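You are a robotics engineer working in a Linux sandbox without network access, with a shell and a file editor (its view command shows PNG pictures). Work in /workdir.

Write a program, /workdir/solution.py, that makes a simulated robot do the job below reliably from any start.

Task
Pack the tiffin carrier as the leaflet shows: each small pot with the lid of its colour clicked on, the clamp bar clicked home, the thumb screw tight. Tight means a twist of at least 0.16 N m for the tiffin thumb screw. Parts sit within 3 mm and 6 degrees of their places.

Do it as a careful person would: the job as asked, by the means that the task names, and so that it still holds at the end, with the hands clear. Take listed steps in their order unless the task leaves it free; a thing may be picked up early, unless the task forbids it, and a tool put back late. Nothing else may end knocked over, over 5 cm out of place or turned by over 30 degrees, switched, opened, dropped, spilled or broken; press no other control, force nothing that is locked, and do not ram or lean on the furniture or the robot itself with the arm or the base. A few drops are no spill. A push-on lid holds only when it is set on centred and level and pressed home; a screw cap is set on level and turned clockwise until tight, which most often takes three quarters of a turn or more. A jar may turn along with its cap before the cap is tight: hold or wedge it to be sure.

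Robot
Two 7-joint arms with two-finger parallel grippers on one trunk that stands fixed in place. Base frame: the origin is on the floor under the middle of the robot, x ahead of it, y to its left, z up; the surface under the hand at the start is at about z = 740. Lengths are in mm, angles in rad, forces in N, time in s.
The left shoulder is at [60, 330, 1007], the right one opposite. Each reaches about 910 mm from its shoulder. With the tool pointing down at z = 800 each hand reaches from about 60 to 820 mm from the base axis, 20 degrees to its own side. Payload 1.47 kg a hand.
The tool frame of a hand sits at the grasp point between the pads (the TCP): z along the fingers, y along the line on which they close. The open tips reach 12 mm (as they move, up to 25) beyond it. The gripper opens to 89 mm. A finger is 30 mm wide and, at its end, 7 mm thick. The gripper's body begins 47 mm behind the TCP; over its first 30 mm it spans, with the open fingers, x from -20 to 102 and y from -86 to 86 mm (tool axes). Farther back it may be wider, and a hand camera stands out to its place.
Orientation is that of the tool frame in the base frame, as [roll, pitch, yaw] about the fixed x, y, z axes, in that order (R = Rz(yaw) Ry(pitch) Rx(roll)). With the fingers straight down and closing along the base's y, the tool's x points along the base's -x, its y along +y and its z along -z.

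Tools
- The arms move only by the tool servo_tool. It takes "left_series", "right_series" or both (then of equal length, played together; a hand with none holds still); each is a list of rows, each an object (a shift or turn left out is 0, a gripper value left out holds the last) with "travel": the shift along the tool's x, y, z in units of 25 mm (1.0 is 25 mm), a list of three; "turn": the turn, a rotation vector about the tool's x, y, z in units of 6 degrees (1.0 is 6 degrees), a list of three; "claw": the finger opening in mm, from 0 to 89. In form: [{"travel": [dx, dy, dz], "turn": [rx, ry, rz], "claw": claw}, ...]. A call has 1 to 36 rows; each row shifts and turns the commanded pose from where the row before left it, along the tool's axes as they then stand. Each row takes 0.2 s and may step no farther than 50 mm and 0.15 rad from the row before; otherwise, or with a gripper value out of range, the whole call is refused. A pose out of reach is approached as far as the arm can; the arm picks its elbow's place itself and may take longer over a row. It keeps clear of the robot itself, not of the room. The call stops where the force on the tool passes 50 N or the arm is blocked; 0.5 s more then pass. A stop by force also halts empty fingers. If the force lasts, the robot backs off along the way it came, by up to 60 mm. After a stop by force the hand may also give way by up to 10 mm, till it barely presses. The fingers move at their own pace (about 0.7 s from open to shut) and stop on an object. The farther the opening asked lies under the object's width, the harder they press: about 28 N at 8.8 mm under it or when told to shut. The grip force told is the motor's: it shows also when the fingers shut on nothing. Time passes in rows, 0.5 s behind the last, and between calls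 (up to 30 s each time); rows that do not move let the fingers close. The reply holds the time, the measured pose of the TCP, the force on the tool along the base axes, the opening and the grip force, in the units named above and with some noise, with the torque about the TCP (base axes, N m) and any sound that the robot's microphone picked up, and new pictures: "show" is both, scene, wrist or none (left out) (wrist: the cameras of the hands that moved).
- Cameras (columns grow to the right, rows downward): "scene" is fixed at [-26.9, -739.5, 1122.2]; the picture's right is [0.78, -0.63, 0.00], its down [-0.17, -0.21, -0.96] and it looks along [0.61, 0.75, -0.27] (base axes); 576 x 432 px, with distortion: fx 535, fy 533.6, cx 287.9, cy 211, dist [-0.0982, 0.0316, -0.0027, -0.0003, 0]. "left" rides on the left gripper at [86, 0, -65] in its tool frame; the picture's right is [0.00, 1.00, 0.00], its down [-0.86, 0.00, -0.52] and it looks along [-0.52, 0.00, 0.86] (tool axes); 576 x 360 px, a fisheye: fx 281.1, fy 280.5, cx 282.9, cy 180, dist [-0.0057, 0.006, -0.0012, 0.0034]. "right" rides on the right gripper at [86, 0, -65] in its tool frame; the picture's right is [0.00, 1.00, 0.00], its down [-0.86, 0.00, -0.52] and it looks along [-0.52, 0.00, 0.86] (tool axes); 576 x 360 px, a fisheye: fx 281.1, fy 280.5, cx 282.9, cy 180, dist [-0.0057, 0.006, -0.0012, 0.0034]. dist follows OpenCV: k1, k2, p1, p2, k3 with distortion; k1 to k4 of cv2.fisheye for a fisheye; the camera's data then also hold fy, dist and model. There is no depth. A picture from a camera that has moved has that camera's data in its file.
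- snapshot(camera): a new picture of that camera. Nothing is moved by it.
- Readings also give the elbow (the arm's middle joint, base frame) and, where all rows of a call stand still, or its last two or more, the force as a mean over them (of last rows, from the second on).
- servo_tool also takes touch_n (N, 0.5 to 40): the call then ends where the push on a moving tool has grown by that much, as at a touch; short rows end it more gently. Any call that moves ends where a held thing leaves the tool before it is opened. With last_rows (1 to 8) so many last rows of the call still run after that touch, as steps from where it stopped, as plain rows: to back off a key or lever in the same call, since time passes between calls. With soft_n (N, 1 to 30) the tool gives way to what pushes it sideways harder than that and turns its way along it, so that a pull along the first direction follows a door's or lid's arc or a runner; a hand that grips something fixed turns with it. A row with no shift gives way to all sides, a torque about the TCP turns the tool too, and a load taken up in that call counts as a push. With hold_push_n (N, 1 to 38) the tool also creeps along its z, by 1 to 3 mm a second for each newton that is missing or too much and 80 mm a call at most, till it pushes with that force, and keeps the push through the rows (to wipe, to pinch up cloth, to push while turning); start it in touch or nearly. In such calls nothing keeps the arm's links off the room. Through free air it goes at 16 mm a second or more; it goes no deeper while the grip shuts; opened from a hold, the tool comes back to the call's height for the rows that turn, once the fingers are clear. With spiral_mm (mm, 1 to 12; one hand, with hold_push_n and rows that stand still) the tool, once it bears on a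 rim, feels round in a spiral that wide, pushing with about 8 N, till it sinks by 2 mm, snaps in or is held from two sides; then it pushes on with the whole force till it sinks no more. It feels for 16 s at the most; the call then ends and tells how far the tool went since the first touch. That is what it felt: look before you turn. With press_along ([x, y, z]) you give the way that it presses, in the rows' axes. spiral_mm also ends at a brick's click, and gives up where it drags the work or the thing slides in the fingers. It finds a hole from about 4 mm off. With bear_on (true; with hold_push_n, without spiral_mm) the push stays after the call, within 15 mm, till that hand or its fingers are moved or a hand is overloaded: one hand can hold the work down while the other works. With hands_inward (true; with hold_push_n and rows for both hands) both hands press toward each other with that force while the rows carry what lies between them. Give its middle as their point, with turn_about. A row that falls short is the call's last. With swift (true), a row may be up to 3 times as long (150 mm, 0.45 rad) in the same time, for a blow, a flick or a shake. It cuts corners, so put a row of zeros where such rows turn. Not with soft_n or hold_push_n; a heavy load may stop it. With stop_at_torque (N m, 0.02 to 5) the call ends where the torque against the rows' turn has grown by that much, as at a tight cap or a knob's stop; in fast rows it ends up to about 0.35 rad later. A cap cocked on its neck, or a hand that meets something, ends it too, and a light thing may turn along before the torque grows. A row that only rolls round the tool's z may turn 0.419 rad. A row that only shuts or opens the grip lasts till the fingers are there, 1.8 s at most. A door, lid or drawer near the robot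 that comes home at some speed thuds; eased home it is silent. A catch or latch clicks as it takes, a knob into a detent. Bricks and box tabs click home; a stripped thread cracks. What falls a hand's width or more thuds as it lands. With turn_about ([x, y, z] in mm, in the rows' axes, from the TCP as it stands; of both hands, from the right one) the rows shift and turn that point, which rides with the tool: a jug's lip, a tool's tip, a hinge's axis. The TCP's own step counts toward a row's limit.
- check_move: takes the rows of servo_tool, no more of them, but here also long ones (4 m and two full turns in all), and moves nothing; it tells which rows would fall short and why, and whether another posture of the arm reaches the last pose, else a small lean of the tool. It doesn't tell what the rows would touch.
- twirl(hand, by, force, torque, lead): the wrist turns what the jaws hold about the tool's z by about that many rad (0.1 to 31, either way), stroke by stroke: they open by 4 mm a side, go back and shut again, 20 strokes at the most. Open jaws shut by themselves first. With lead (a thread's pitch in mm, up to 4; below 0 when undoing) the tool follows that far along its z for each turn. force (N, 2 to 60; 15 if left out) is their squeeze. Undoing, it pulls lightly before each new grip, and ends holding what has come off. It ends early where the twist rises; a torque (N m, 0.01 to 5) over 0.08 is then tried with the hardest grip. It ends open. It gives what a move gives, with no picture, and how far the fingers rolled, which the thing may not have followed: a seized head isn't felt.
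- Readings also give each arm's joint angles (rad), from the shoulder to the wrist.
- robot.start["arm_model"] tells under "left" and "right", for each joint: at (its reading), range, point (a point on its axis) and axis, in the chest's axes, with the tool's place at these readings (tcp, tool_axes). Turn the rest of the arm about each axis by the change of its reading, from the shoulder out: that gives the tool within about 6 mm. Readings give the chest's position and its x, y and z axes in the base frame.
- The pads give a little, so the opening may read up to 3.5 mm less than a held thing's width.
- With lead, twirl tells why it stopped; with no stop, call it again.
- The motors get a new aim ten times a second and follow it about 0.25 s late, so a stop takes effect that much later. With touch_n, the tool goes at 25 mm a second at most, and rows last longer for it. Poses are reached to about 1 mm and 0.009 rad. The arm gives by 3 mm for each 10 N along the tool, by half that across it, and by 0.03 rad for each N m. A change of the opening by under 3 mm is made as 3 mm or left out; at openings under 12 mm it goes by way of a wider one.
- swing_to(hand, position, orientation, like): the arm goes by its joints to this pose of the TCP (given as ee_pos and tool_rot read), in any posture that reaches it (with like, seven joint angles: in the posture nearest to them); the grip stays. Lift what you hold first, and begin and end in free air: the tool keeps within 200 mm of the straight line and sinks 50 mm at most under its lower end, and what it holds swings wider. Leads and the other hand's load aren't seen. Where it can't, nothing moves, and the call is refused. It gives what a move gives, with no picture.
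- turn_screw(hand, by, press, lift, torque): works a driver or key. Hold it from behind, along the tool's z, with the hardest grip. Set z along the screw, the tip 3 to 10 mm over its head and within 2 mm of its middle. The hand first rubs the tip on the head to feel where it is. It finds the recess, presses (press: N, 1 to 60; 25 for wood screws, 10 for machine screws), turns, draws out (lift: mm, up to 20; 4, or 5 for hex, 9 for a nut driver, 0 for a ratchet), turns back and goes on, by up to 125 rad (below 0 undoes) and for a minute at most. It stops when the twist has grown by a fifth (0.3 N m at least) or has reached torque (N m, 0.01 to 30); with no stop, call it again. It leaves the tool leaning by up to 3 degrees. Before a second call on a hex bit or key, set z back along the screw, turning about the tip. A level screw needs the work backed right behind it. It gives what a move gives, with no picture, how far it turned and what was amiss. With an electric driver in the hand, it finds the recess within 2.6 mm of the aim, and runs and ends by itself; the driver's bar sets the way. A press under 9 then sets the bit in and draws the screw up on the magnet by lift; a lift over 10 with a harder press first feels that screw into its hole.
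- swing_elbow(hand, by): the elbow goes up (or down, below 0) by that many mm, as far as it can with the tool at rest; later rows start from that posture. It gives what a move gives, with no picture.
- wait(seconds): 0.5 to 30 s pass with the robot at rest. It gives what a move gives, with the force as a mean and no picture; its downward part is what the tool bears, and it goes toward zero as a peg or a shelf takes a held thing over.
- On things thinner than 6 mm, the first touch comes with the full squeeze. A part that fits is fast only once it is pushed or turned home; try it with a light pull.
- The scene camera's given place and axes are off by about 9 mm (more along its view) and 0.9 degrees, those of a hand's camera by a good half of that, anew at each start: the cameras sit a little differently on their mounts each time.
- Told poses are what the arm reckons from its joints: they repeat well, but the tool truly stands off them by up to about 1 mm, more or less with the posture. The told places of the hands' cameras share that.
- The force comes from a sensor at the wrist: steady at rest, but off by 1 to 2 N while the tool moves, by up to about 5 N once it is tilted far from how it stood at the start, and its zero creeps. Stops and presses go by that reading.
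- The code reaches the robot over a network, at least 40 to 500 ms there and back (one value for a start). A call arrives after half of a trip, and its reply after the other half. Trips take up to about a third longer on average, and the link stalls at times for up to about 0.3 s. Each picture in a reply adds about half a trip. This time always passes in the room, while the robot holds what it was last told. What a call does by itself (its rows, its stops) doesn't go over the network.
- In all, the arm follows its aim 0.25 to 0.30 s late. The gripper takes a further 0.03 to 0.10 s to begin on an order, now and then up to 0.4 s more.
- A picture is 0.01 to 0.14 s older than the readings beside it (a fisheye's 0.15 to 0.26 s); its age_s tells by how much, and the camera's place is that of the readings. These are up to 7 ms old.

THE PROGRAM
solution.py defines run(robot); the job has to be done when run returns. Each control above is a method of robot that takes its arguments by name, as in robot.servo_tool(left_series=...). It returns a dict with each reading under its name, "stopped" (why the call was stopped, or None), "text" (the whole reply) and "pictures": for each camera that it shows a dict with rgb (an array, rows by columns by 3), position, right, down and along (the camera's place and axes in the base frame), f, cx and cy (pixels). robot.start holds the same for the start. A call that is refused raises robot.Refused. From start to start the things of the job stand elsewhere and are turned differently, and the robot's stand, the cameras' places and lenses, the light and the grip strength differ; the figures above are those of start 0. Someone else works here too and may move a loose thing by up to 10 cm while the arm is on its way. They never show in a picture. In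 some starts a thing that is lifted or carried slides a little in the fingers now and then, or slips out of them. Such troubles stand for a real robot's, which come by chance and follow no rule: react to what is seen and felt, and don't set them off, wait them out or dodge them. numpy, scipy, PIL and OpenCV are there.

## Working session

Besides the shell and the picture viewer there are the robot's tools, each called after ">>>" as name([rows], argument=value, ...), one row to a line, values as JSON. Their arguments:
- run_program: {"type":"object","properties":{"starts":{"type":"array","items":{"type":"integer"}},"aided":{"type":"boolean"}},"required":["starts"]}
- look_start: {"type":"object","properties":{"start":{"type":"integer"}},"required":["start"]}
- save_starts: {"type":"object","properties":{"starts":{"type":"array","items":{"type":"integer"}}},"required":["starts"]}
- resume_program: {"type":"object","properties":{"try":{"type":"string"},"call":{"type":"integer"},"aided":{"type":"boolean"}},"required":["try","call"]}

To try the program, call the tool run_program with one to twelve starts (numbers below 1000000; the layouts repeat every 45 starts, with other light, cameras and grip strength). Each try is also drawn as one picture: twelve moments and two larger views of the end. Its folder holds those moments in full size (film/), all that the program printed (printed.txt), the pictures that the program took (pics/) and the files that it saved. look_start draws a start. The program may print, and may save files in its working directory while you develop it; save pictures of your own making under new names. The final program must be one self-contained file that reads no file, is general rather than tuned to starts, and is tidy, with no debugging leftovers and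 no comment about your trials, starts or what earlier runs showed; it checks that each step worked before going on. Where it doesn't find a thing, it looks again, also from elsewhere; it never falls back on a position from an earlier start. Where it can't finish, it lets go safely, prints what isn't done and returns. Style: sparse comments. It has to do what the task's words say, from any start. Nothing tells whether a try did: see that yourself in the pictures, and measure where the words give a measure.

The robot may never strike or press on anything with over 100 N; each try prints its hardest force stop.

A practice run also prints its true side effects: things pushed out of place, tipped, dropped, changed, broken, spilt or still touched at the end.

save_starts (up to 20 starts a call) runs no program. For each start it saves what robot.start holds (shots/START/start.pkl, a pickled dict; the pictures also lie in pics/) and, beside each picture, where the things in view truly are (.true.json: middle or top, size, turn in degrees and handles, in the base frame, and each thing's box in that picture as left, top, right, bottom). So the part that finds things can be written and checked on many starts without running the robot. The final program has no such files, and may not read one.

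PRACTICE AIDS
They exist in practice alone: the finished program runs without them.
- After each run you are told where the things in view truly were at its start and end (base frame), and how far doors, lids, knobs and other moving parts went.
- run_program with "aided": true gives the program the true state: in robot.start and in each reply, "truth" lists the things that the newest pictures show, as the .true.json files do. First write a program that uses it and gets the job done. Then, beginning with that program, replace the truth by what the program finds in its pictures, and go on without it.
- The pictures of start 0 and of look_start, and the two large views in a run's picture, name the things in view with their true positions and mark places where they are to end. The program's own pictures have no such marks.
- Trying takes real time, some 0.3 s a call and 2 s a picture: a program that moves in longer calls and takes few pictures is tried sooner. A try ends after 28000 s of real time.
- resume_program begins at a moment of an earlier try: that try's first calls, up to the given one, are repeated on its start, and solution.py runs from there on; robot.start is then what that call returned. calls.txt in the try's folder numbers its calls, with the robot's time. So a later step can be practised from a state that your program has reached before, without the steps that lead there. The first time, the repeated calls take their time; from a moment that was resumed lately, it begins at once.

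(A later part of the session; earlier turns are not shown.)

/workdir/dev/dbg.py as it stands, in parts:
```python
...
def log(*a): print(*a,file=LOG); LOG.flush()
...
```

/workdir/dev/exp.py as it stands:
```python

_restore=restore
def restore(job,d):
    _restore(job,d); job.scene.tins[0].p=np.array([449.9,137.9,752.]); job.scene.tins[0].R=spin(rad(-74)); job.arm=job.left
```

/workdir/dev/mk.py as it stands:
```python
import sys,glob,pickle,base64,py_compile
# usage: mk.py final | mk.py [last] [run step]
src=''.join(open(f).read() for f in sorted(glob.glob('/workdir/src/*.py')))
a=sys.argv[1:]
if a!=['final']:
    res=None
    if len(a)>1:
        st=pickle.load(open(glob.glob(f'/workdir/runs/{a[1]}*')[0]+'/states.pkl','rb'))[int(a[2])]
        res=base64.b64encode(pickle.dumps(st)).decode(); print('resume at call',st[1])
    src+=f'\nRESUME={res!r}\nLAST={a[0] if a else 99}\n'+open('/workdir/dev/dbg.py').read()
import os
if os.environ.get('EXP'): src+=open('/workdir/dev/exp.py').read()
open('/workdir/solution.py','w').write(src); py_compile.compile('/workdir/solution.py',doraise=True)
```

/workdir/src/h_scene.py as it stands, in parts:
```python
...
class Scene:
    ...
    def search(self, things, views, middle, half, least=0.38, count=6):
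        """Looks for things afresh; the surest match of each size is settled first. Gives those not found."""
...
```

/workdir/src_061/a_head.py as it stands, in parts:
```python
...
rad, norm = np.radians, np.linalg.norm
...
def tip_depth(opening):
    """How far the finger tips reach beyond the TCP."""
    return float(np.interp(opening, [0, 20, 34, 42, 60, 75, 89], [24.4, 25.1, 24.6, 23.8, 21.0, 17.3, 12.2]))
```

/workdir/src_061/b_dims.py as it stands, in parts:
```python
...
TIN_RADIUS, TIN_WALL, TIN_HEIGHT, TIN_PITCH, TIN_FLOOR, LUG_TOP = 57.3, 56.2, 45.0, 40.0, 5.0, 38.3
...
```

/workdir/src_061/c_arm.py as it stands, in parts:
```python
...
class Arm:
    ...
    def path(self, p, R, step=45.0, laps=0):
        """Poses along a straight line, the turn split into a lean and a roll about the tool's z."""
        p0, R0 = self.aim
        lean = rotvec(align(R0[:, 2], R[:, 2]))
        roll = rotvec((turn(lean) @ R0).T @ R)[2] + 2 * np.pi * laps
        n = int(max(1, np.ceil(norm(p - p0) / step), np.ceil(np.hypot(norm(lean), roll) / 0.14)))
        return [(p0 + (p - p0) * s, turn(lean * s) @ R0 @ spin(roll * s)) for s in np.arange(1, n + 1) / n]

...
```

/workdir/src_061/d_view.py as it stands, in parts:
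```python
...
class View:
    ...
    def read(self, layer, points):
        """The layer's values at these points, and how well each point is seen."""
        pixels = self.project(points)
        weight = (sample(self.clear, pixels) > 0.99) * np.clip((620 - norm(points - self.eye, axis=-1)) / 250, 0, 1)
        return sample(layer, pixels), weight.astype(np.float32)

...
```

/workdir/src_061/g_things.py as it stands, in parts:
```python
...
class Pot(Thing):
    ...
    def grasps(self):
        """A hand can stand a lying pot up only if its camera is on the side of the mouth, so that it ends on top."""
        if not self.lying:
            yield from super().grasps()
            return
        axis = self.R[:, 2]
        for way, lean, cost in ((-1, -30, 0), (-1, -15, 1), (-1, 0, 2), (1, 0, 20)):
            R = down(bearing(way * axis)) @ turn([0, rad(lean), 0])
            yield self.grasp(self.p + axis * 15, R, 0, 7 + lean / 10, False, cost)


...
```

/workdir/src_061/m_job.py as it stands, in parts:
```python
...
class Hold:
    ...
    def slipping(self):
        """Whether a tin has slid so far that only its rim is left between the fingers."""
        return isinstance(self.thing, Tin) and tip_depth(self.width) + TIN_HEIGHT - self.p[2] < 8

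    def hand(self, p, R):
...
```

```bash
cd /workdir; python3 - <<'E'
import glob,re
tot=0
for f in sorted(glob.glob('runs/0[3-6]*/log.txt')):
    L=open(f).read().split('\n'); step='';tot+=1
    for i,l in enumerate(L):
        if l.startswith('STEP'): step=l[5:40]
        if 'held thing left' in l and l.startswith('  c') or ('TROUBLE' in l and 'not seen in the hand' in l):
            j=max(k for k in range(i+1) if L[k].startswith('  c'))
            nxt=[x for x in L[i+1:i+60] if x.startswith('    take')][:1]
            print(f[5:-8],step,re.search(r' p (\[.*?\])',L[j])[1],'|',nxt[0][9:110] if nxt else '')
print(tot)
E
for s in 31 32 37; do grep -n "left the tool" -B0 runs/061_start$s/calls.txt | head -3; done; head -3 runs/061_start31/calls.txt
```

```text
031_start4 12 the clamp bar clicked home [ 585.9 -255.1  910.9] | clamp bar [ 583.3 -255.   752. ] err [ -0.7  -1.  -10. ] dyaw -0.4 tilt 0/0 sc 0.63 n 324
032_start15 3 the egg curry tin in the frame [296.4 366.1 831.3] | egg curry tin [346.  381.4 752. ] err [ 1.  -0.6  0.5] dyaw -0.1 tilt 0/0 sc 0.94 n 192
032_start15 3 the egg curry tin in the frame [295.8 366.1 840.3] | egg curry tin [346.  381.4 752. ] err [ 1.  -0.6  0.5] dyaw -0.1 tilt 0/0 sc 0.94 n 192
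032_start4 1 the rice tin in the frame [ 597.4  297.4 1013.6] | rice tin [589.7 242.7 752. ] err [0.7 0.7 0.5] dyaw -0.1 tilt 0/0 sc 0.99 n 192
034_start11 10 the second laddoo in its place [311.1 182.9 801. ] | second laddoo [313.2 185.8 752. ] err [ 0.1 -0.1 -0. ] dyaw 0.0 tilt 0/0 sc 1.00 n 70
034_start12 9 the first laddoo in its place [448.5   4.5 922.6] | first laddoo [448.6   2.7 883.3] err [-0.4 -0.3  0.3] dyaw 0.0 tilt 0/0 sc 0.58 n 70
034_start13 10 the second laddoo in its place [448.   72.  920.8] | second laddoo [449.9  74.  883.3] err [ 0.9 -1.   0.3] dyaw 0.0 tilt 0/0 sc 0.54 n 70
034_start9 4 the divided tin in the frame [337.6 241.7 831.2] | divided tin [342.1 189.6 752. ] err [-0.9 -0.4  0.5] dyaw -0.2 tilt 0/0 sc 0.99 n 192
036_start17 11 the second laddoo in its place [ 388.2  -57.2 1009.8] | second laddoo [ 369.8 -107.3  752. ] err [-1.2 -0.3  0. ] dyaw 0.0 tilt 0/0 sc 1.00 n 70
036_start18 10 the first laddoo in its place [ 357.6 -269.9 1008.4] | first laddoo [ 329.9 -322.4  752. ] err [-1.1 -0.4  0. ] dyaw 0.0 tilt 0/0 sc 1.00 n 70
039_start49 1 the rice tin in the frame [597.8 298.  835.4] | rice tin [588.4 243.  752. ] err [-0.7  0.   0.5] dyaw 0.1 tilt 0/0 sc 1.00 n 192
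039_start60 2 the dal tin in the frame [559.4 374.6 948.8] | dal tin [558.1 382.5 752. ] err [-0.9 -0.5  0.5] dyaw 0.0 tilt 0/0 sc 1.00 n 192
039_start61 11 the second laddoo in its place [239.1  16.8 794.7] | thumb screw [ 376.8 -237.7  768.4] err [  9.4 -22.4  -3.5] dyaw 0.0 tilt 66/90 sc 0.81 n 80
043_start48 3 the egg curry tin in the frame [264.6 439.1 831.1] | egg curry tin [318.5 440.5 752. ] err [ 0.5 -0.5  0.5] dyaw -0.5 tilt 0/0 sc 1.00 n 192
043_start55 11 the second laddoo in its place [497.3  73.9 928.3] | second laddoo [361.6 136.1 752. ] err [-0.4 -0.9  0. ] dyaw 0.0 tilt 0/0 sc 1.00 n 70
045_start56 11 the second laddoo in its place [358.5 128.2 811.7] | second laddoo [355.5 127.7 752. ] err [-0.5 -0.3  0. ] dyaw 0.0 tilt 0/0 sc 0.90 n 70
049_start22 10 the first laddoo in its place [551.7 155.3 945.5] | first laddoo [551.3 152.7 883.3] err [ 0.3 -0.3  0.3] dyaw 0.0 tilt 0/0 sc 0.58 n 70
049_start24 6 the chutney pot in its compartmen [ 509.7   40.4 1014.9] | chutney pot [ 418.9 -166.8  752. ] err [-0.1  0.2  0. ] dyaw 0.0 tilt 0/0 sc 0.71 n 123
049_start65 11 the second laddoo in its place [438.7 104.2 793. ] | second laddoo [381.4 125.6 752. ] err [-0.6 -0.4  0. ] dyaw 0.0 tilt 0/0 sc 1.00 n 70
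049_start65 11 the second laddoo in its place [380.9 125.9 899. ] | second laddoo [451.6 125.5 752. ] err [0.6 0.5 0. ] dyaw 0.0 tilt 0/78 sc 0.96 n 70
049_start69 1 the rice tin in the frame [580.6 274.9 830.1] | rice tin [591.9 221.6 752. ] err [-1.1 -0.4  0.5] dyaw 0.2 tilt 0/0 sc 1.00 n 192
050_start100 1 the rice tin in the frame [591.9 216.2 949. ] | rice tin [599.6 217.2 752. ] err [0.6 0.2 0.5] dyaw -0.2 tilt 0/0 sc 1.00 n 192
050_start100 2 the dal tin in the frame [ 473.5  149.1 1043.3] | dal tin [542.3 185.7 752. ] err [ 0.3 -0.3  0.5] dyaw -0.1 tilt 0/0 sc 1.00 n 179
050_start100 10 the first laddoo in its place [ 434.7 -265.5  997.6] | first laddoo [ 354.6 -332.   752. ] err [-1.4 -1.   0. ] dyaw 0.0 tilt 0/0 sc 1.00 n 70
050_start100 10 the first laddoo in its place [378.8 -89.9 880.3] | first laddoo [416.4 -82.6 752. ] err [-0.6 -2.6  0. ] dyaw 0.0 tilt 0/117 sc 1.00 n 70
050_start100 10 the first laddoo in its place [415.8 -81.4 793.8] | first laddoo [ 377.7 -121.5  752. ] err [-1.3 -1.5  0. ] dyaw 0.0 tilt 0/117 sc 1.00 n 70
050_start101 11 the second laddoo in its place [358.4 127.3 794. ] | second laddoo [279.8  76.1 752. ] err [-0.2  0.1  0. ] dyaw 0.0 tilt 0/0 sc 1.00 n 70
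050_start105 3 the egg curry tin in the frame [ 293.9  365.4 1021.4] | 
050_start90 13 the lid on [ 634.2 -123.5  814.3] | lid [ 635.  -122.7  752. ] err [ 0.  -0.7  0. ] dyaw 0.0 tilt 0/0 sc 1.00 n 234
050_start98 1 the rice tin in the frame [ 395.   125.1 1032.8] | 
051_start98 1 the rice tin in the frame [374.8 113.3 939.7] | frame [436.  119.8 752. ] err [-1.  -0.2  0. ] dyaw -0.8 tilt 0/0 sc 0.78 n 954
051_start98 3 the egg curry tin in the frame [317.9 565.9 826.8] | egg curry tin [360.2 534.3 752. ] err [-0.8  0.3  0.5] dyaw -0.4 tilt 0/0 sc 1.00 n 192
052_start105 1 the rice tin in the frame [590.9 166.7 830.1] | rice tin [534.8 165.5 752. ] err [-0.2  0.5  0.5] dyaw -0.4 tilt 0/0 sc 0.95 n 192
053_start106 10 the first laddoo in its place [239.5  16.9 814.9] | 
053_start108 1 the rice tin in the frame [590.4 216.8 830. ] | rice tin [538.3 216.4 752. ] err [-0.6  0.4  0.5] dyaw 0.0 tilt 0/0 sc 0.99 n 192
053_start108 1 the rice tin in the frame [590.3 216.3 840.2] | rice tin [538.3 216.4 752. ] err [-0.6  0.4  0.5] dyaw 0.0 tilt 0/0 sc 0.99 n 192
053_start108 6 the chutney pot in its compartmen [ 464.   -60.5 1028.8] | chutney pot [449.4 -98.4 752. ] err [-0.6 -0.4  0. ] dyaw 0.0 tilt 0/0 sc 0.74 n 123
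053_start109 13 the lid on [511.5 -88.  814.7] | lid [512.4 -87.8 752. ] err [0.4 0.2 0. ] dyaw 0.0 tilt 0/0 sc 1.00 n 235
053_start113 2 the dal tin in the frame [566.6 419.2 918.6] | dal tin [610.9 434.2 752. ] err [-0.1  0.2  0.5] dyaw -0.1 tilt 0/0 sc 0.95 n 192
054_start110 8 the chutney pot lid clicked on [ 457.4 -164.1  788.4] | chutney pot lid [ 461.8 -162.2  752. ] err [-0.2 -0.2 -0.2] dyaw 0.0 tilt 0/0 sc 0.96 n 72
054_start115 1 the rice tin in the frame [ 494.6  248.1 1041.9] | rice tin [535.1 233.  752. ] err [-0.9 -1.   0.5] dyaw -0.4 tilt 0/0 sc 1.00 n 192
054_start115 13 the lid on [556.9 -62.7 814.9] | lid [556.3 -64.5 752. ] err [0.3 1.5 0. ] dyaw 0.0 tilt 0/0 sc 1.00 n 235
060_start154 3 the egg curry tin in the frame [372.2 495.9 846.6] | egg curry tin [323.4 487.1 752. ] err [0.4 0.1 0.5] dyaw -0.5 tilt 0/0 sc 0.66 n 190
105
1 3.4 s swing_to
2 4.3 s servo_tool
3 7.5 s swing_to
```

```bash
cd /workdir; python3 - <<'E'
import sys; sys.path.insert(0,'dev'); from ed import *
sub('m_job.py','''        """Whether a tin has slid so far that only its rim is left between the fingers."""
        return isinstance(self.thing, Tin) and tip_depth(self.width) + TIN_HEIGHT - self.p[2] < 8
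''','''        """Whether a tin hangs askew, or has slid so far that only its rim is left between the fingers."""
        left = tip_depth(self.width) + TIN_HEIGHT - self.p[2]
        return isinstance(self.thing, Tin) and (left < 8 or norm(self.R[:2, 2]) > 0.09)
''')
sub('g_things.py',"0, 7 + lean / 10, False, cost)","0, 5.5 + lean / 20, False, cost)")
E
awk 'length>120' src/*.py; sed -n '/^class Pot/,/^class Cap/p' src/g_things.py; sed -n '/def free_pose/,/def put/p' src/m_job.py; python3 dev/mk.py
```

```text
class Pot(Thing):
    radius, height, shape = 17.0, 24.0, staticmethod(pot_shape)
    width, squeeze, opening, depth = 34.0, 29.0, 39.0, 9.5
    lying = property(lambda self: self.R[2, 2] < 0.5)

    def blocks(self):
        return [(*(self.p + self.R[:, 2] * 12 + UP * 17), 21)] if self.lying else super().blocks()

    def rests(self):
        """Upright; on its edge, so that it settles upright; or on its side."""
        tilts = [(0, 0)] + [(way * tilt, cost) for way in (-1, 1) for tilt, cost in ((15, 6), (30, 12), (90, 45))]
        return [(self.radius * abs(np.sin(rad(tilt))), turn([0, rad(tilt), 0]), cost) for tilt, cost in tilts]

    def mouth(self, views, fit):
        """From 1 where the ends look as the fit has them to -1 where they look swapped: only the bottom is plain."""
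        disc = ground(np.zeros(3), 10).reshape(-1, 3)
        disc, votes = disc[norm(disc, axis=1) < 10.1], []
        slopes = disc + UP
        for view in views:
            for way in (-1, 1):
                middle = fit.p + fit.R[:, 2] * (12.9 + 12 * way)
                light, weight = view.read(view.colour[..., 0], (middle + disc @ fit.R.T)[None])
                pattern = np.std(light[0] - slopes @ np.linalg.lstsq(slopes, light[0], rcond=None)[0])
                facing_eye = way * unit(view.eye - middle) @ fit.R[:, 2]
                votes.append((way * np.clip(pattern / (light.mean() + 5) / 0.025 - 2, -1, 1),
                              weight.min() * max(facing_eye - 0.4, 0)))
        votes, weights = np.array(votes).T
        return votes @ weights / (weights.sum() + 0.1)

    def likeness(self, views, fit):
        return super().likeness(views, fit) * (0.7 + 0.25 * self.mouth(views, fit) if fit.R[2, 2] < 0.5 else 1)

    def guesses(self, views, p, inside):
        fits = super().guesses(views, p, inside)
        for floor in [z for z, may in ((BOARD, inside > -8), (TABLE, inside < 0)) if may]:
            for yaw in YAWS[::3]:
                R = spin(yaw) @ turn([0, np.pi / 2, 0])
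                fits.append(self.fit(views, at(p, floor + self.radius) - R[:, 2] * 12, R, 'xyc'))
        return fits

    def grasps(self):
        """A hand can stand a lying pot up only if its camera is on the side of the mouth, so that it ends on top."""
        if not self.lying:
            yield from super().grasps()
            return
        axis = self.R[:, 2]
        for way, lean, cost in ((-1, -30, 0), (-1, -15, 1), (-1, 0, 2), (1, 0, 20)):
            R = down(bearing(way * axis)) @ turn([0, rad(lean), 0])
            yield self.grasp(self.p + axis * 15, R, 0, 5.5 + lean / 20, False, cost)


class Cap(Thing):
    def free_pose(self, barred):
        """A pose on the board for what the hand holds, with room around it and within easy reach."""
        hold, arm, scene = self.hold, self.arm, self.scene
        thing, blocks = hold.thing, scene.blocks([hold.thing])
        taker = max((arm, *self.arms), key=self.serves)
        spots = (scene.board.p + ground(np.zeros(3), BOARD_HALF - 45)[::8, ::8] @ scene.board.R.T).reshape(-1, 3)
        room = (norm(spots[:, None, :2] - blocks[:, :2], axis=2) - blocks[:, 3]).min(1) - thing.radius
        apart = norm(spots - scene.frame.p, axis=1) - thing.radius
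        reach = [min(arm.spare(at(spot, CRUISE)), taker.spare(at(spot, CRUISE)), 0) for spot in spots]
        merit = np.minimum(room, 45) + np.minimum(apart, 150) / 2 - norm(spots - hold.pose[0], axis=1) / 30 + reach
        merit -= np.maximum(-arm.sign * spots[:, 1] - 150, 0) / 2
        for spot in barred:
            merit[norm(spots - spot, axis=1) < 100] -= 100

        def offer(best, rest, yaw):
            height, tilt, cost = rest
            p, R = spots[best] + UP * height, spin(yaw) @ tilt
            hand, axes = hold.hand(p, R)
            room = scene.clearance(hand + hand_points(round(hold.width) + 12) @ axes.T, blocks)
            roll, next_roll = (abs(each.roll(hand, axes)) for each in (arm, self.arm_for(p)))
            return (merit[best] - cost + min(room, 10) + 5 * min(room - 4, 0) - arm.cramped(hand, axes)
                    + min(arm.spare(at(hand, CRUISE), axes), 0) / 4 - 30 * max(roll - 2.3, 0)
                    - 3 * abs(next_roll - np.pi / 2) - 20 * axes[2, 2]), p, R

        choices = product(peaks(merit - merit.min() + 1, spots, 25, 8, 1), thing.rests(), YAWS[::3])
        return max((offer(*choice) for choice in choices), key=lambda offer: offer[0])[1:]

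    def set_aside(self):
        """Sets what the hand holds on a free spot of the board, so that it can be taken afresh."""
        hold, arm, barred = self.hold, self.arm, []
        while len(barred) < 4:
            p, R = self.free_pose(barred)
            hand, axes = hold.hand(p, R)
            self.carry(p, R)
            if norm((arm.p - hand)[:2]) < 50:
                arm.move(hand + UP * 70, axes)
                self.lower(p, R, [(10, 3), SEAT], 3, 6)
            if norm(arm.p - hand) < 25:
                self.release(hold.width + 12)
                z, R = (BOARD, align(R[:, 2], UP) @ R) if R[2, 2] > 0.5 else (p[2], R)
                hold.thing.p, hold.thing.R = at(hold.thing.p, z), R
                return arm.move(arm.p + UP * 45, step=10)
            barred.append(p)
        raise Trouble(f'the {hold.thing.name} could not be set down')

    def put(self, place, legs, force=2.0, slack=2.5):
```

>>> run_program(starts=[79,81,124,126,163,78,76,186], aided=true)

```text
start 79: the program ran to its end; ended at 1275 s after 560 calls; force stops 0; side effects: none; picture: runs/063_start79/film.png
truly, at the start (base frame, mm): rice tin middle [527.0, 260.0, 774.0], turned -73.0 degrees; dal tin middle [515.0, 449.0, 774.0], turned 24.0 degrees; egg curry tin middle [326.0, 470.0, 774.0], turned -71.0 degrees; divided tin middle [273.0, 296.0, 774.0], turned 90.0 degrees; chutney pot middle [356.0, -367.0, 757.0], turned -1.0 degrees; laddoo middle [419.0, -226.0, 768.0], turned -88.0 degrees; pickle pot middle [411.0, -332.0, 764.0], turned -159.0 degrees; laddoo middle [277.0, -258.0, 768.0], turned -70.0 degrees; tiffin lid middle [579.0, -160.0, 763.0], turned -7.0 degrees; chutney pot lid middle [435.0, -38.0, 758.0], turned 34.0 degrees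; pickle pot lid middle [434.0, -139.0, 758.0], turned -74.0 degrees; tiffin clamp bar middle [485.0, -255.0, 770.0], turned -90.0 degrees; tiffin thumb screw middle [368.0, -268.0, 767.0], turned 52.0 degrees; tiffin frame middle [450.0, 90.0, 856.0], turned -90.0 degrees; tiffin parts board middle [400.0, 90.0, 757.0], turned -90.0 degrees; tiffin leaflet middle [781.0, -8.0, 873.0], turned -85.0 degrees
truly, at the end (base frame, mm): rice tin middle [451.0, 90.0, 780.0], turned 87.0 degrees; dal tin middle [451.0, 90.0, 820.0], turned 87.0 degrees; egg curry tin middle [451.0, 90.0, 860.0], turned 87.0 degrees; divided tin middle [451.0, 90.0, 900.0], turned -93.0 degrees; chutney pot middle [484.0, 88.0, 895.0], turned 85.0 degrees; laddoo middle [449.0, 57.0, 899.0], turned -12.0 degrees; pickle pot middle [416.0, 92.0, 895.0], turned -161.0 degrees; laddoo middle [453.0, 123.0, 899.0], turned 8.0 degrees; tiffin lid middle [451.0, 90.0, 931.0], turned -157.0 degrees; chutney pot lid middle [484.0, 88.0, 904.0], turned -87.0 degrees; pickle pot lid middle [416.0, 92.0, 904.0], turned -97.0 degrees; tiffin clamp bar middle [451.0, 91.0, 957.0], turned -92.0 degrees; tiffin thumb screw middle [451.0, 91.0, 964.0], turned -81.0 degrees
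  !! set_aside
  !! set_aside
  !! set_aside
steps done 17 calls 560 shots 118 1509s

start 81: the program ran to its end; ended at 1015 s after 463 calls; force stops 0; side effects: none; picture: runs/063_start81/film.png
truly, at the start (base frame, mm): rice tin middle [509.0, 212.0, 774.0], turned 77.0 degrees; dal tin middle [545.0, 432.0, 774.0], turned 120.0 degrees; egg curry tin middle [354.0, 485.0, 772.0], turned 80.0 degrees; divided tin middle [299.0, 222.0, 774.0], turned 89.0 degrees; chutney pot middle [432.0, -358.0, 764.0], turned -139.0 degrees; laddoo middle [381.0, -188.0, 768.0], turned -169.0 degrees; pickle pot middle [205.0, -58.0, 757.0], turned -93.0 degrees; laddoo middle [371.0, -128.0, 768.0], turned 144.0 degrees; tiffin lid middle [485.0, -140.0, 765.0], turned -90.0 degrees; chutney pot lid middle [408.0, -283.0, 758.0], turned 52.0 degrees; pickle pot lid middle [320.0, -5.0, 758.0], turned -86.0 degrees; tiffin clamp bar middle [485.0, -305.0, 770.0], turned -90.0 degrees; tiffin thumb screw middle [292.0, -198.0, 767.0], turned 23.0 degrees; tiffin frame middle [450.0, 40.0, 856.0], turned -90.0 degrees; tiffin parts board middle [400.0, 40.0, 757.0], turned -90.0 degrees; tiffin leaflet middle [745.0, -59.0, 873.0], turned -79.0 degrees
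truly, at the end (base frame, mm): rice tin middle [449.0, 39.0, 780.0], turned -92.0 degrees; dal tin middle [449.0, 38.0, 820.0], turned 88.0 degrees; egg curry tin middle [450.0, 39.0, 860.0], turned -93.0 degrees; divided tin middle [450.0, 39.0, 900.0], turned 88.0 degrees; chutney pot middle [483.0, 38.0, 895.0], turned -141.0 degrees; laddoo middle [450.0, 5.0, 899.0], turned -110.0 degrees; pickle pot middle [416.0, 40.0, 895.0], turned -133.0 degrees; laddoo middle [450.0, 74.0, 899.0], turned -159.0 degrees; tiffin lid middle [450.0, 39.0, 931.0], turned -112.0 degrees; chutney pot lid middle [483.0, 38.0, 904.0], turned 50.0 degrees; tiffin clamp bar middle [450.0, 40.0, 957.0], turned -92.0 degrees; tiffin thumb screw middle [450.0, 40.0, 964.0], turned -74.0 degrees
  !! set_aside
steps done 17 calls 463 shots 98 1257s

start 124: the program ran to its end; ended at 1288 s after 571 calls; force stops 0; side effects: none; picture: runs/063_start124/film.png
truly, at the start (base frame, mm): rice tin middle [527.0, 260.0, 774.0], turned -73.0 degrees; dal tin middle [515.0, 449.0, 774.0], turned 24.0 degrees; egg curry tin middle [326.0, 470.0, 774.0], turned -71.0 degrees; divided tin middle [273.0, 296.0, 774.0], turned 90.0 degrees; chutney pot middle [356.0, -367.0, 757.0], turned -1.0 degrees; laddoo middle [419.0, -226.0, 768.0], turned -88.0 degrees; pickle pot middle [411.0, -332.0, 764.0], turned -159.0 degrees; laddoo middle [277.0, -258.0, 768.0], turned -70.0 degrees; tiffin lid middle [579.0, -160.0, 763.0], turned -7.0 degrees; chutney pot lid middle [435.0, -38.0, 758.0], turned 35.0 degrees; pickle pot lid middle [434.0, -139.0, 758.0], turned -74.0 degrees; tiffin clamp bar middle [485.0, -255.0, 770.0], turned -90.0 degrees; tiffin thumb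 screw middle [368.0, -268.0, 767.0], turned 52.0 degrees; tiffin frame middle [450.0, 90.0, 856.0], turned -90.0 degrees; tiffin parts board middle [400.0, 90.0, 757.0], turned -90.0 degrees; tiffin leaflet middle [781.0, -8.0, 873.0], turned -85.0 degrees
truly, at the end (base frame, mm): rice tin middle [450.0, 90.0, 780.0], turned -91.0 degrees; dal tin middle [450.0, 90.0, 820.0], turned 89.0 degrees; egg curry tin middle [451.0, 90.0, 860.0], turned 89.0 degrees; divided tin middle [451.0, 90.0, 900.0], turned -91.0 degrees; chutney pot middle [483.0, 89.0, 895.0], turned 81.0 degrees; laddoo middle [451.0, 123.0, 899.0], turned -10.0 degrees; pickle pot middle [417.0, 91.0, 895.0], turned -159.0 degrees; laddoo middle [449.0, 58.0, 899.0], turned 11.0 degrees; tiffin lid middle [451.0, 90.0, 931.0], turned 69.0 degrees; chutney pot lid middle [483.0, 89.0, 904.0], turned -9.0 degrees; pickle pot lid middle [417.0, 91.0, 904.0], turned -95.0 degrees; tiffin clamp bar middle [450.0, 90.0, 957.0], turned -91.0 degrees; tiffin thumb screw middle [450.0, 90.0, 964.0], turned -72.0 degrees
  !! set_aside
  !! set_aside
  !! set_aside
steps done 17 calls 571 shots 116 1494s

start 126: the program ran to its end; ended at 1140 s after 504 calls; force stops 0; side effects: none; picture: runs/063_start126/film.png
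truly, at the start (base frame, mm): rice tin middle [509.0, 212.0, 774.0], turned 77.0 degrees; dal tin middle [545.0, 432.0, 774.0], turned 120.0 degrees; egg curry tin middle [354.0, 485.0, 772.0], turned 80.0 degrees; divided tin middle [299.0, 222.0, 774.0], turned 89.0 degrees; chutney pot middle [432.0, -358.0, 764.0], turned -139.0 degrees; laddoo middle [381.0, -188.0, 768.0], turned -169.0 degrees; pickle pot middle [205.0, -58.0, 757.0], turned -93.0 degrees; laddoo middle [371.0, -128.0, 768.0], turned 144.0 degrees; tiffin lid middle [485.0, -140.0, 765.0], turned -90.0 degrees; chutney pot lid middle [408.0, -283.0, 758.0], turned 52.0 degrees; pickle pot lid middle [320.0, -5.0, 758.0], turned -86.0 degrees; tiffin clamp bar middle [485.0, -305.0, 770.0], turned -90.0 degrees; tiffin thumb screw middle [292.0, -198.0, 767.0], turned 23.0 degrees; tiffin frame middle [450.0, 40.0, 856.0], turned -90.0 degrees; tiffin parts board middle [400.0, 40.0, 757.0], turned -90.0 degrees; tiffin leaflet middle [745.0, -59.0, 873.0], turned -79.0 degrees
truly, at the end (base frame, mm): rice tin middle [448.0, 40.0, 780.0], turned 93.0 degrees; dal tin middle [448.0, 39.0, 820.0], turned 93.0 degrees; egg curry tin middle [448.0, 39.0, 860.0], turned -87.0 degrees; divided tin middle [448.0, 39.0, 900.0], turned 93.0 degrees; chutney pot middle [481.0, 41.0, 895.0], turned 7.0 degrees; laddoo middle [450.0, 7.0, 899.0], turned -105.0 degrees; pickle pot middle [414.0, 37.0, 895.0], turned -130.0 degrees; laddoo middle [446.0, 73.0, 899.0], turned -153.0 degrees; tiffin lid middle [448.0, 40.0, 931.0], turned -110.0 degrees; chutney pot lid middle [481.0, 41.0, 904.0], turned 49.0 degrees; tiffin clamp bar middle [449.0, 41.0, 957.0], turned -87.0 degrees; tiffin thumb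 screw middle [449.0, 41.0, 964.0], turned -74.0 degrees
  !! set_aside
steps done 17 calls 504 shots 107 1397s

start 163: the program ran to its end; ended at 1102 s after 512 calls; force stops 0; side effects: none; picture: runs/063_start163/film.png
truly, at the start (base frame, mm): rice tin middle [535.0, 215.0, 774.0], turned -90.0 degrees; dal tin middle [554.0, 402.0, 774.0], turned -55.0 degrees; egg curry tin middle [334.0, 394.0, 774.0], turned -77.0 degrees; divided tin middle [370.0, 215.0, 774.0], turned -90.0 degrees; chutney pot middle [253.0, -245.0, 757.0], turned 81.0 degrees; laddoo middle [385.0, -120.0, 768.0], turned 50.0 degrees; pickle pot middle [454.0, -387.0, 764.0], turned -94.0 degrees; laddoo middle [349.0, -33.0, 768.0], turned -54.0 degrees; tiffin lid middle [627.0, -292.0, 763.0], turned -97.0 degrees; chutney pot lid middle [292.0, 49.0, 758.0], turned 111.0 degrees; pickle pot lid middle [303.0, -131.0, 758.0], turned -12.0 degrees; tiffin clamp bar middle [535.0, -305.0, 770.0], turned -90.0 degrees; tiffin thumb screw middle [463.0, -208.0, 767.0], turned 13.0 degrees; tiffin frame middle [500.0, 40.0, 856.0], turned -90.0 degrees; tiffin parts board middle [450.0, 40.0, 757.0], turned -90.0 degrees
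truly, at the end (base frame, mm): rice tin middle [498.0, 39.0, 780.0], turned 89.0 degrees; dal tin middle [497.0, 39.0, 820.0], turned -91.0 degrees; egg curry tin middle [497.0, 39.0, 860.0], turned 89.0 degrees; divided tin middle [498.0, 39.0, 900.0], turned -91.0 degrees; chutney pot middle [532.0, 39.0, 895.0], turned 100.0 degrees; laddoo middle [499.0, 6.0, 899.0], turned 104.0 degrees; pickle pot middle [465.0, 39.0, 895.0], turned -100.0 degrees; laddoo middle [498.0, 74.0, 899.0], turned 44.0 degrees; tiffin lid middle [498.0, 39.0, 931.0], turned -177.0 degrees; chutney pot lid middle [532.0, 39.0, 904.0], turned 62.0 degrees; pickle pot lid middle [465.0, 39.0, 904.0], turned -48.0 degrees; tiffin clamp bar middle [498.0, 40.0, 957.0], turned -91.0 degrees; tiffin thumb screw middle [498.0, 40.0, 964.0], turned -142.0 degrees
  !! set_aside
  !! set_aside
  !! TROUBLE 220 stopped in row 5 (right hand): the held thing left the tool; the commanded pose is now the measured 
Trouble: stopped in row 5 (right hand): the held thing left the tool; the commanded pose is now the measured one
  !! set_aside
steps done 17 calls 512 shots 107 1373s

start 78: the program ran to its end; ended at 1215 s after 523 calls; force stops 0; side effects: none; picture: runs/063_start78/film.png
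truly, at the start (base frame, mm): rice tin middle [485.0, 265.0, 774.0], turned -90.0 degrees; dal tin middle [561.0, 480.0, 774.0], turned 119.0 degrees; egg curry tin middle [350.0, 538.0, 772.0], turned -160.0 degrees; divided tin middle [305.0, 235.0, 774.0], turned -97.0 degrees; chutney pot middle [395.0, -271.0, 764.0], turned 34.0 degrees; laddoo middle [437.0, -432.0, 757.0], turned -13.0 degrees; pickle pot middle [264.0, 64.0, 764.0], turned -148.0 degrees; laddoo middle [345.0, 17.0, 768.0], turned -20.0 degrees; tiffin lid middle [523.0, -87.0, 765.0], turned 3.0 degrees; chutney pot lid middle [313.0, -157.0, 758.0], turned 27.0 degrees; pickle pot lid middle [350.0, 95.0, 758.0], turned 67.0 degrees; tiffin clamp bar middle [485.0, -255.0, 770.0], turned -90.0 degrees; tiffin thumb screw middle [315.0, -78.0, 767.0], turned 16.0 degrees; tiffin frame middle [450.0, 90.0, 856.0], turned -90.0 degrees; tiffin parts board middle [400.0, 90.0, 757.0], turned -90.0 degrees; tiffin leaflet middle [710.0, 44.0, 873.0], turned -92.0 degrees
truly, at the end (base frame, mm): rice tin middle [450.0, 89.0, 780.0], turned 89.0 degrees; dal tin middle [450.0, 89.0, 820.0], turned 88.0 degrees; egg curry tin middle [450.0, 89.0, 860.0], turned 89.0 degrees; divided tin middle [450.0, 90.0, 900.0], turned -90.0 degrees; chutney pot middle [483.0, 90.0, 895.0], turned 13.0 degrees; laddoo middle [450.0, 124.0, 900.0], turned 166.0 degrees; pickle pot middle [416.0, 90.0, 895.0], turned 173.0 degrees; tiffin lid middle [449.0, 91.0, 931.0], turned -16.0 degrees; chutney pot lid middle [483.0, 90.0, 904.0], turned -4.0 degrees; tiffin clamp bar middle [450.0, 90.0, 957.0], turned -91.0 degrees; tiffin thumb screw middle [450.0, 90.0, 964.0], turned -51.0 degrees
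  !! set_aside
  !! set_aside
steps done 17 calls 523 shots 109 1480s

start 76: the program ran to its end; ended at 1051 s after 492 calls; force stops 0; side effects: none; picture: runs/063_start76/film.png
truly, at the start (base frame, mm): rice tin middle [558.0, 154.0, 774.0], turned 171.0 degrees; dal tin middle [595.0, 374.0, 774.0], turned -148.0 degrees; egg curry tin middle [337.0, 402.0, 774.0], turned -104.0 degrees; divided tin middle [370.0, 165.0, 774.0], turned -90.0 degrees; chutney pot middle [299.0, -392.0, 764.0], turned -64.0 degrees; laddoo middle [415.0, -160.0, 768.0], turned 13.0 degrees; pickle pot middle [384.0, -263.0, 764.0], turned 136.0 degrees; laddoo middle [289.0, -274.0, 768.0], turned 100.0 degrees; tiffin lid middle [627.0, -258.0, 763.0], turned -82.0 degrees; chutney pot lid middle [294.0, -138.0, 758.0], turned -26.0 degrees; pickle pot lid middle [486.0, -123.0, 758.0], turned 159.0 degrees; tiffin clamp bar middle [535.0, -355.0, 770.0], turned -90.0 degrees; tiffin thumb screw middle [364.0, -169.0, 767.0], turned -13.0 degrees; tiffin frame middle [500.0, -10.0, 856.0], turned -90.0 degrees; tiffin parts board middle [450.0, -10.0, 757.0], turned -90.0 degrees
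truly, at the end (base frame, mm): rice tin middle [501.0, -11.0, 780.0], turned 90.0 degrees; dal tin middle [501.0, -11.0, 820.0], turned 90.0 degrees; egg curry tin middle [501.0, -11.0, 860.0], turned 91.0 degrees; divided tin middle [502.0, -12.0, 900.0], turned -90.0 degrees; chutney pot middle [535.0, -11.0, 895.0], turned -53.0 degrees; laddoo middle [502.0, -45.0, 899.0], turned 82.0 degrees; pickle pot middle [468.0, -11.0, 895.0], turned 137.0 degrees; laddoo middle [504.0, 21.0, 899.0], turned -179.0 degrees; tiffin lid middle [502.0, -12.0, 931.0], turned 138.0 degrees; chutney pot lid middle [535.0, -11.0, 904.0], turned -56.0 degrees; pickle pot lid middle [468.0, -11.0, 904.0], turned 139.0 degrees; tiffin clamp bar middle [500.0, -10.0, 957.0], turned 91.0 degrees; tiffin thumb screw middle [500.0, -10.0, 964.0], turned -86.0 degrees
  !! set_aside
  !! set_aside
steps done 17 calls 492 shots 102 1284s

start 186: the program ran to its end; ended at 1144 s after 478 calls; force stops 0; side effects: none; picture: runs/063_start186/film.png
truly, at the start (base frame, mm): rice tin middle [621.0, 162.0, 774.0], turned -174.0 degrees; dal tin middle [602.0, 371.0, 774.0], turned -40.0 degrees; egg curry tin middle [357.0, 369.0, 774.0], turned -100.0 degrees; divided tin middle [370.0, 165.0, 774.0], turned -90.0 degrees; chutney pot middle [326.0, 14.0, 764.0], turned -76.0 degrees; laddoo middle [432.0, -152.0, 768.0], turned 119.0 degrees; pickle pot middle [341.0, -102.0, 764.0], turned -118.0 degrees; laddoo middle [361.0, -287.0, 768.0], turned -99.0 degrees; tiffin lid middle [565.0, -192.0, 765.0], turned 146.0 degrees; chutney pot lid middle [323.0, -212.0, 758.0], turned -120.0 degrees; pickle pot lid middle [434.0, -244.0, 758.0], turned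 13.0 degrees; tiffin clamp bar middle [535.0, -355.0, 770.0], turned -90.0 degrees; tiffin thumb screw middle [304.0, -417.0, 767.0], turned 53.0 degrees; tiffin frame middle [500.0, -10.0, 856.0], turned -90.0 degrees; tiffin parts board middle [450.0, -10.0, 757.0], turned -90.0 degrees; tiffin leaflet middle [817.0, 45.0, 873.0], turned -88.0 degrees
truly, at the end (base frame, mm): rice tin middle [499.0, -11.0, 780.0], turned 91.0 degrees; dal tin middle [499.0, -11.0, 820.0], turned -89.0 degrees; egg curry tin middle [498.0, -11.0, 860.0], turned 91.0 degrees; divided tin middle [498.0, -11.0, 900.0], turned -89.0 degrees; chutney pot middle [530.0, -11.0, 895.0], turned -125.0 degrees; laddoo middle [499.0, -44.0, 899.0], turned -168.0 degrees; pickle pot middle [464.0, -12.0, 895.0], turned -118.0 degrees; laddoo middle [498.0, 23.0, 899.0], turned -10.0 degrees; tiffin lid middle [498.0, -11.0, 931.0], turned 135.0 degrees; chutney pot lid middle [530.0, -11.0, 904.0], turned -139.0 degrees; pickle pot lid middle [464.0, -12.0, 904.0], turned 3.0 degrees; tiffin clamp bar middle [499.0, -10.0, 957.0], turned 90.0 degrees; tiffin thumb screw middle [499.0, -10.0, 964.0], turned -82.0 degrees
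  !! set_aside
steps done 17 calls 478 shots 99 1391s
```

```bash
cd /workdir && cp -r src src_064 && python3 dev/mk.py final && cp solution.py dev/final_064.py && wc -l solution.py && python3 -c "import ast;ast.parse(open('solution.py').read())" && grep -n "truth\|open(\|pickle\|imwrite\|savez" solution.py
```

```text
1882 solution.py
1023:        self.pots = [Pot('pickle pot', 'red'), Pot('chutney pot', 'green')]
1024:        self.caps = [Cap('pickle pot lid', 'red'), Cap('chutney pot lid', 'green')]
```

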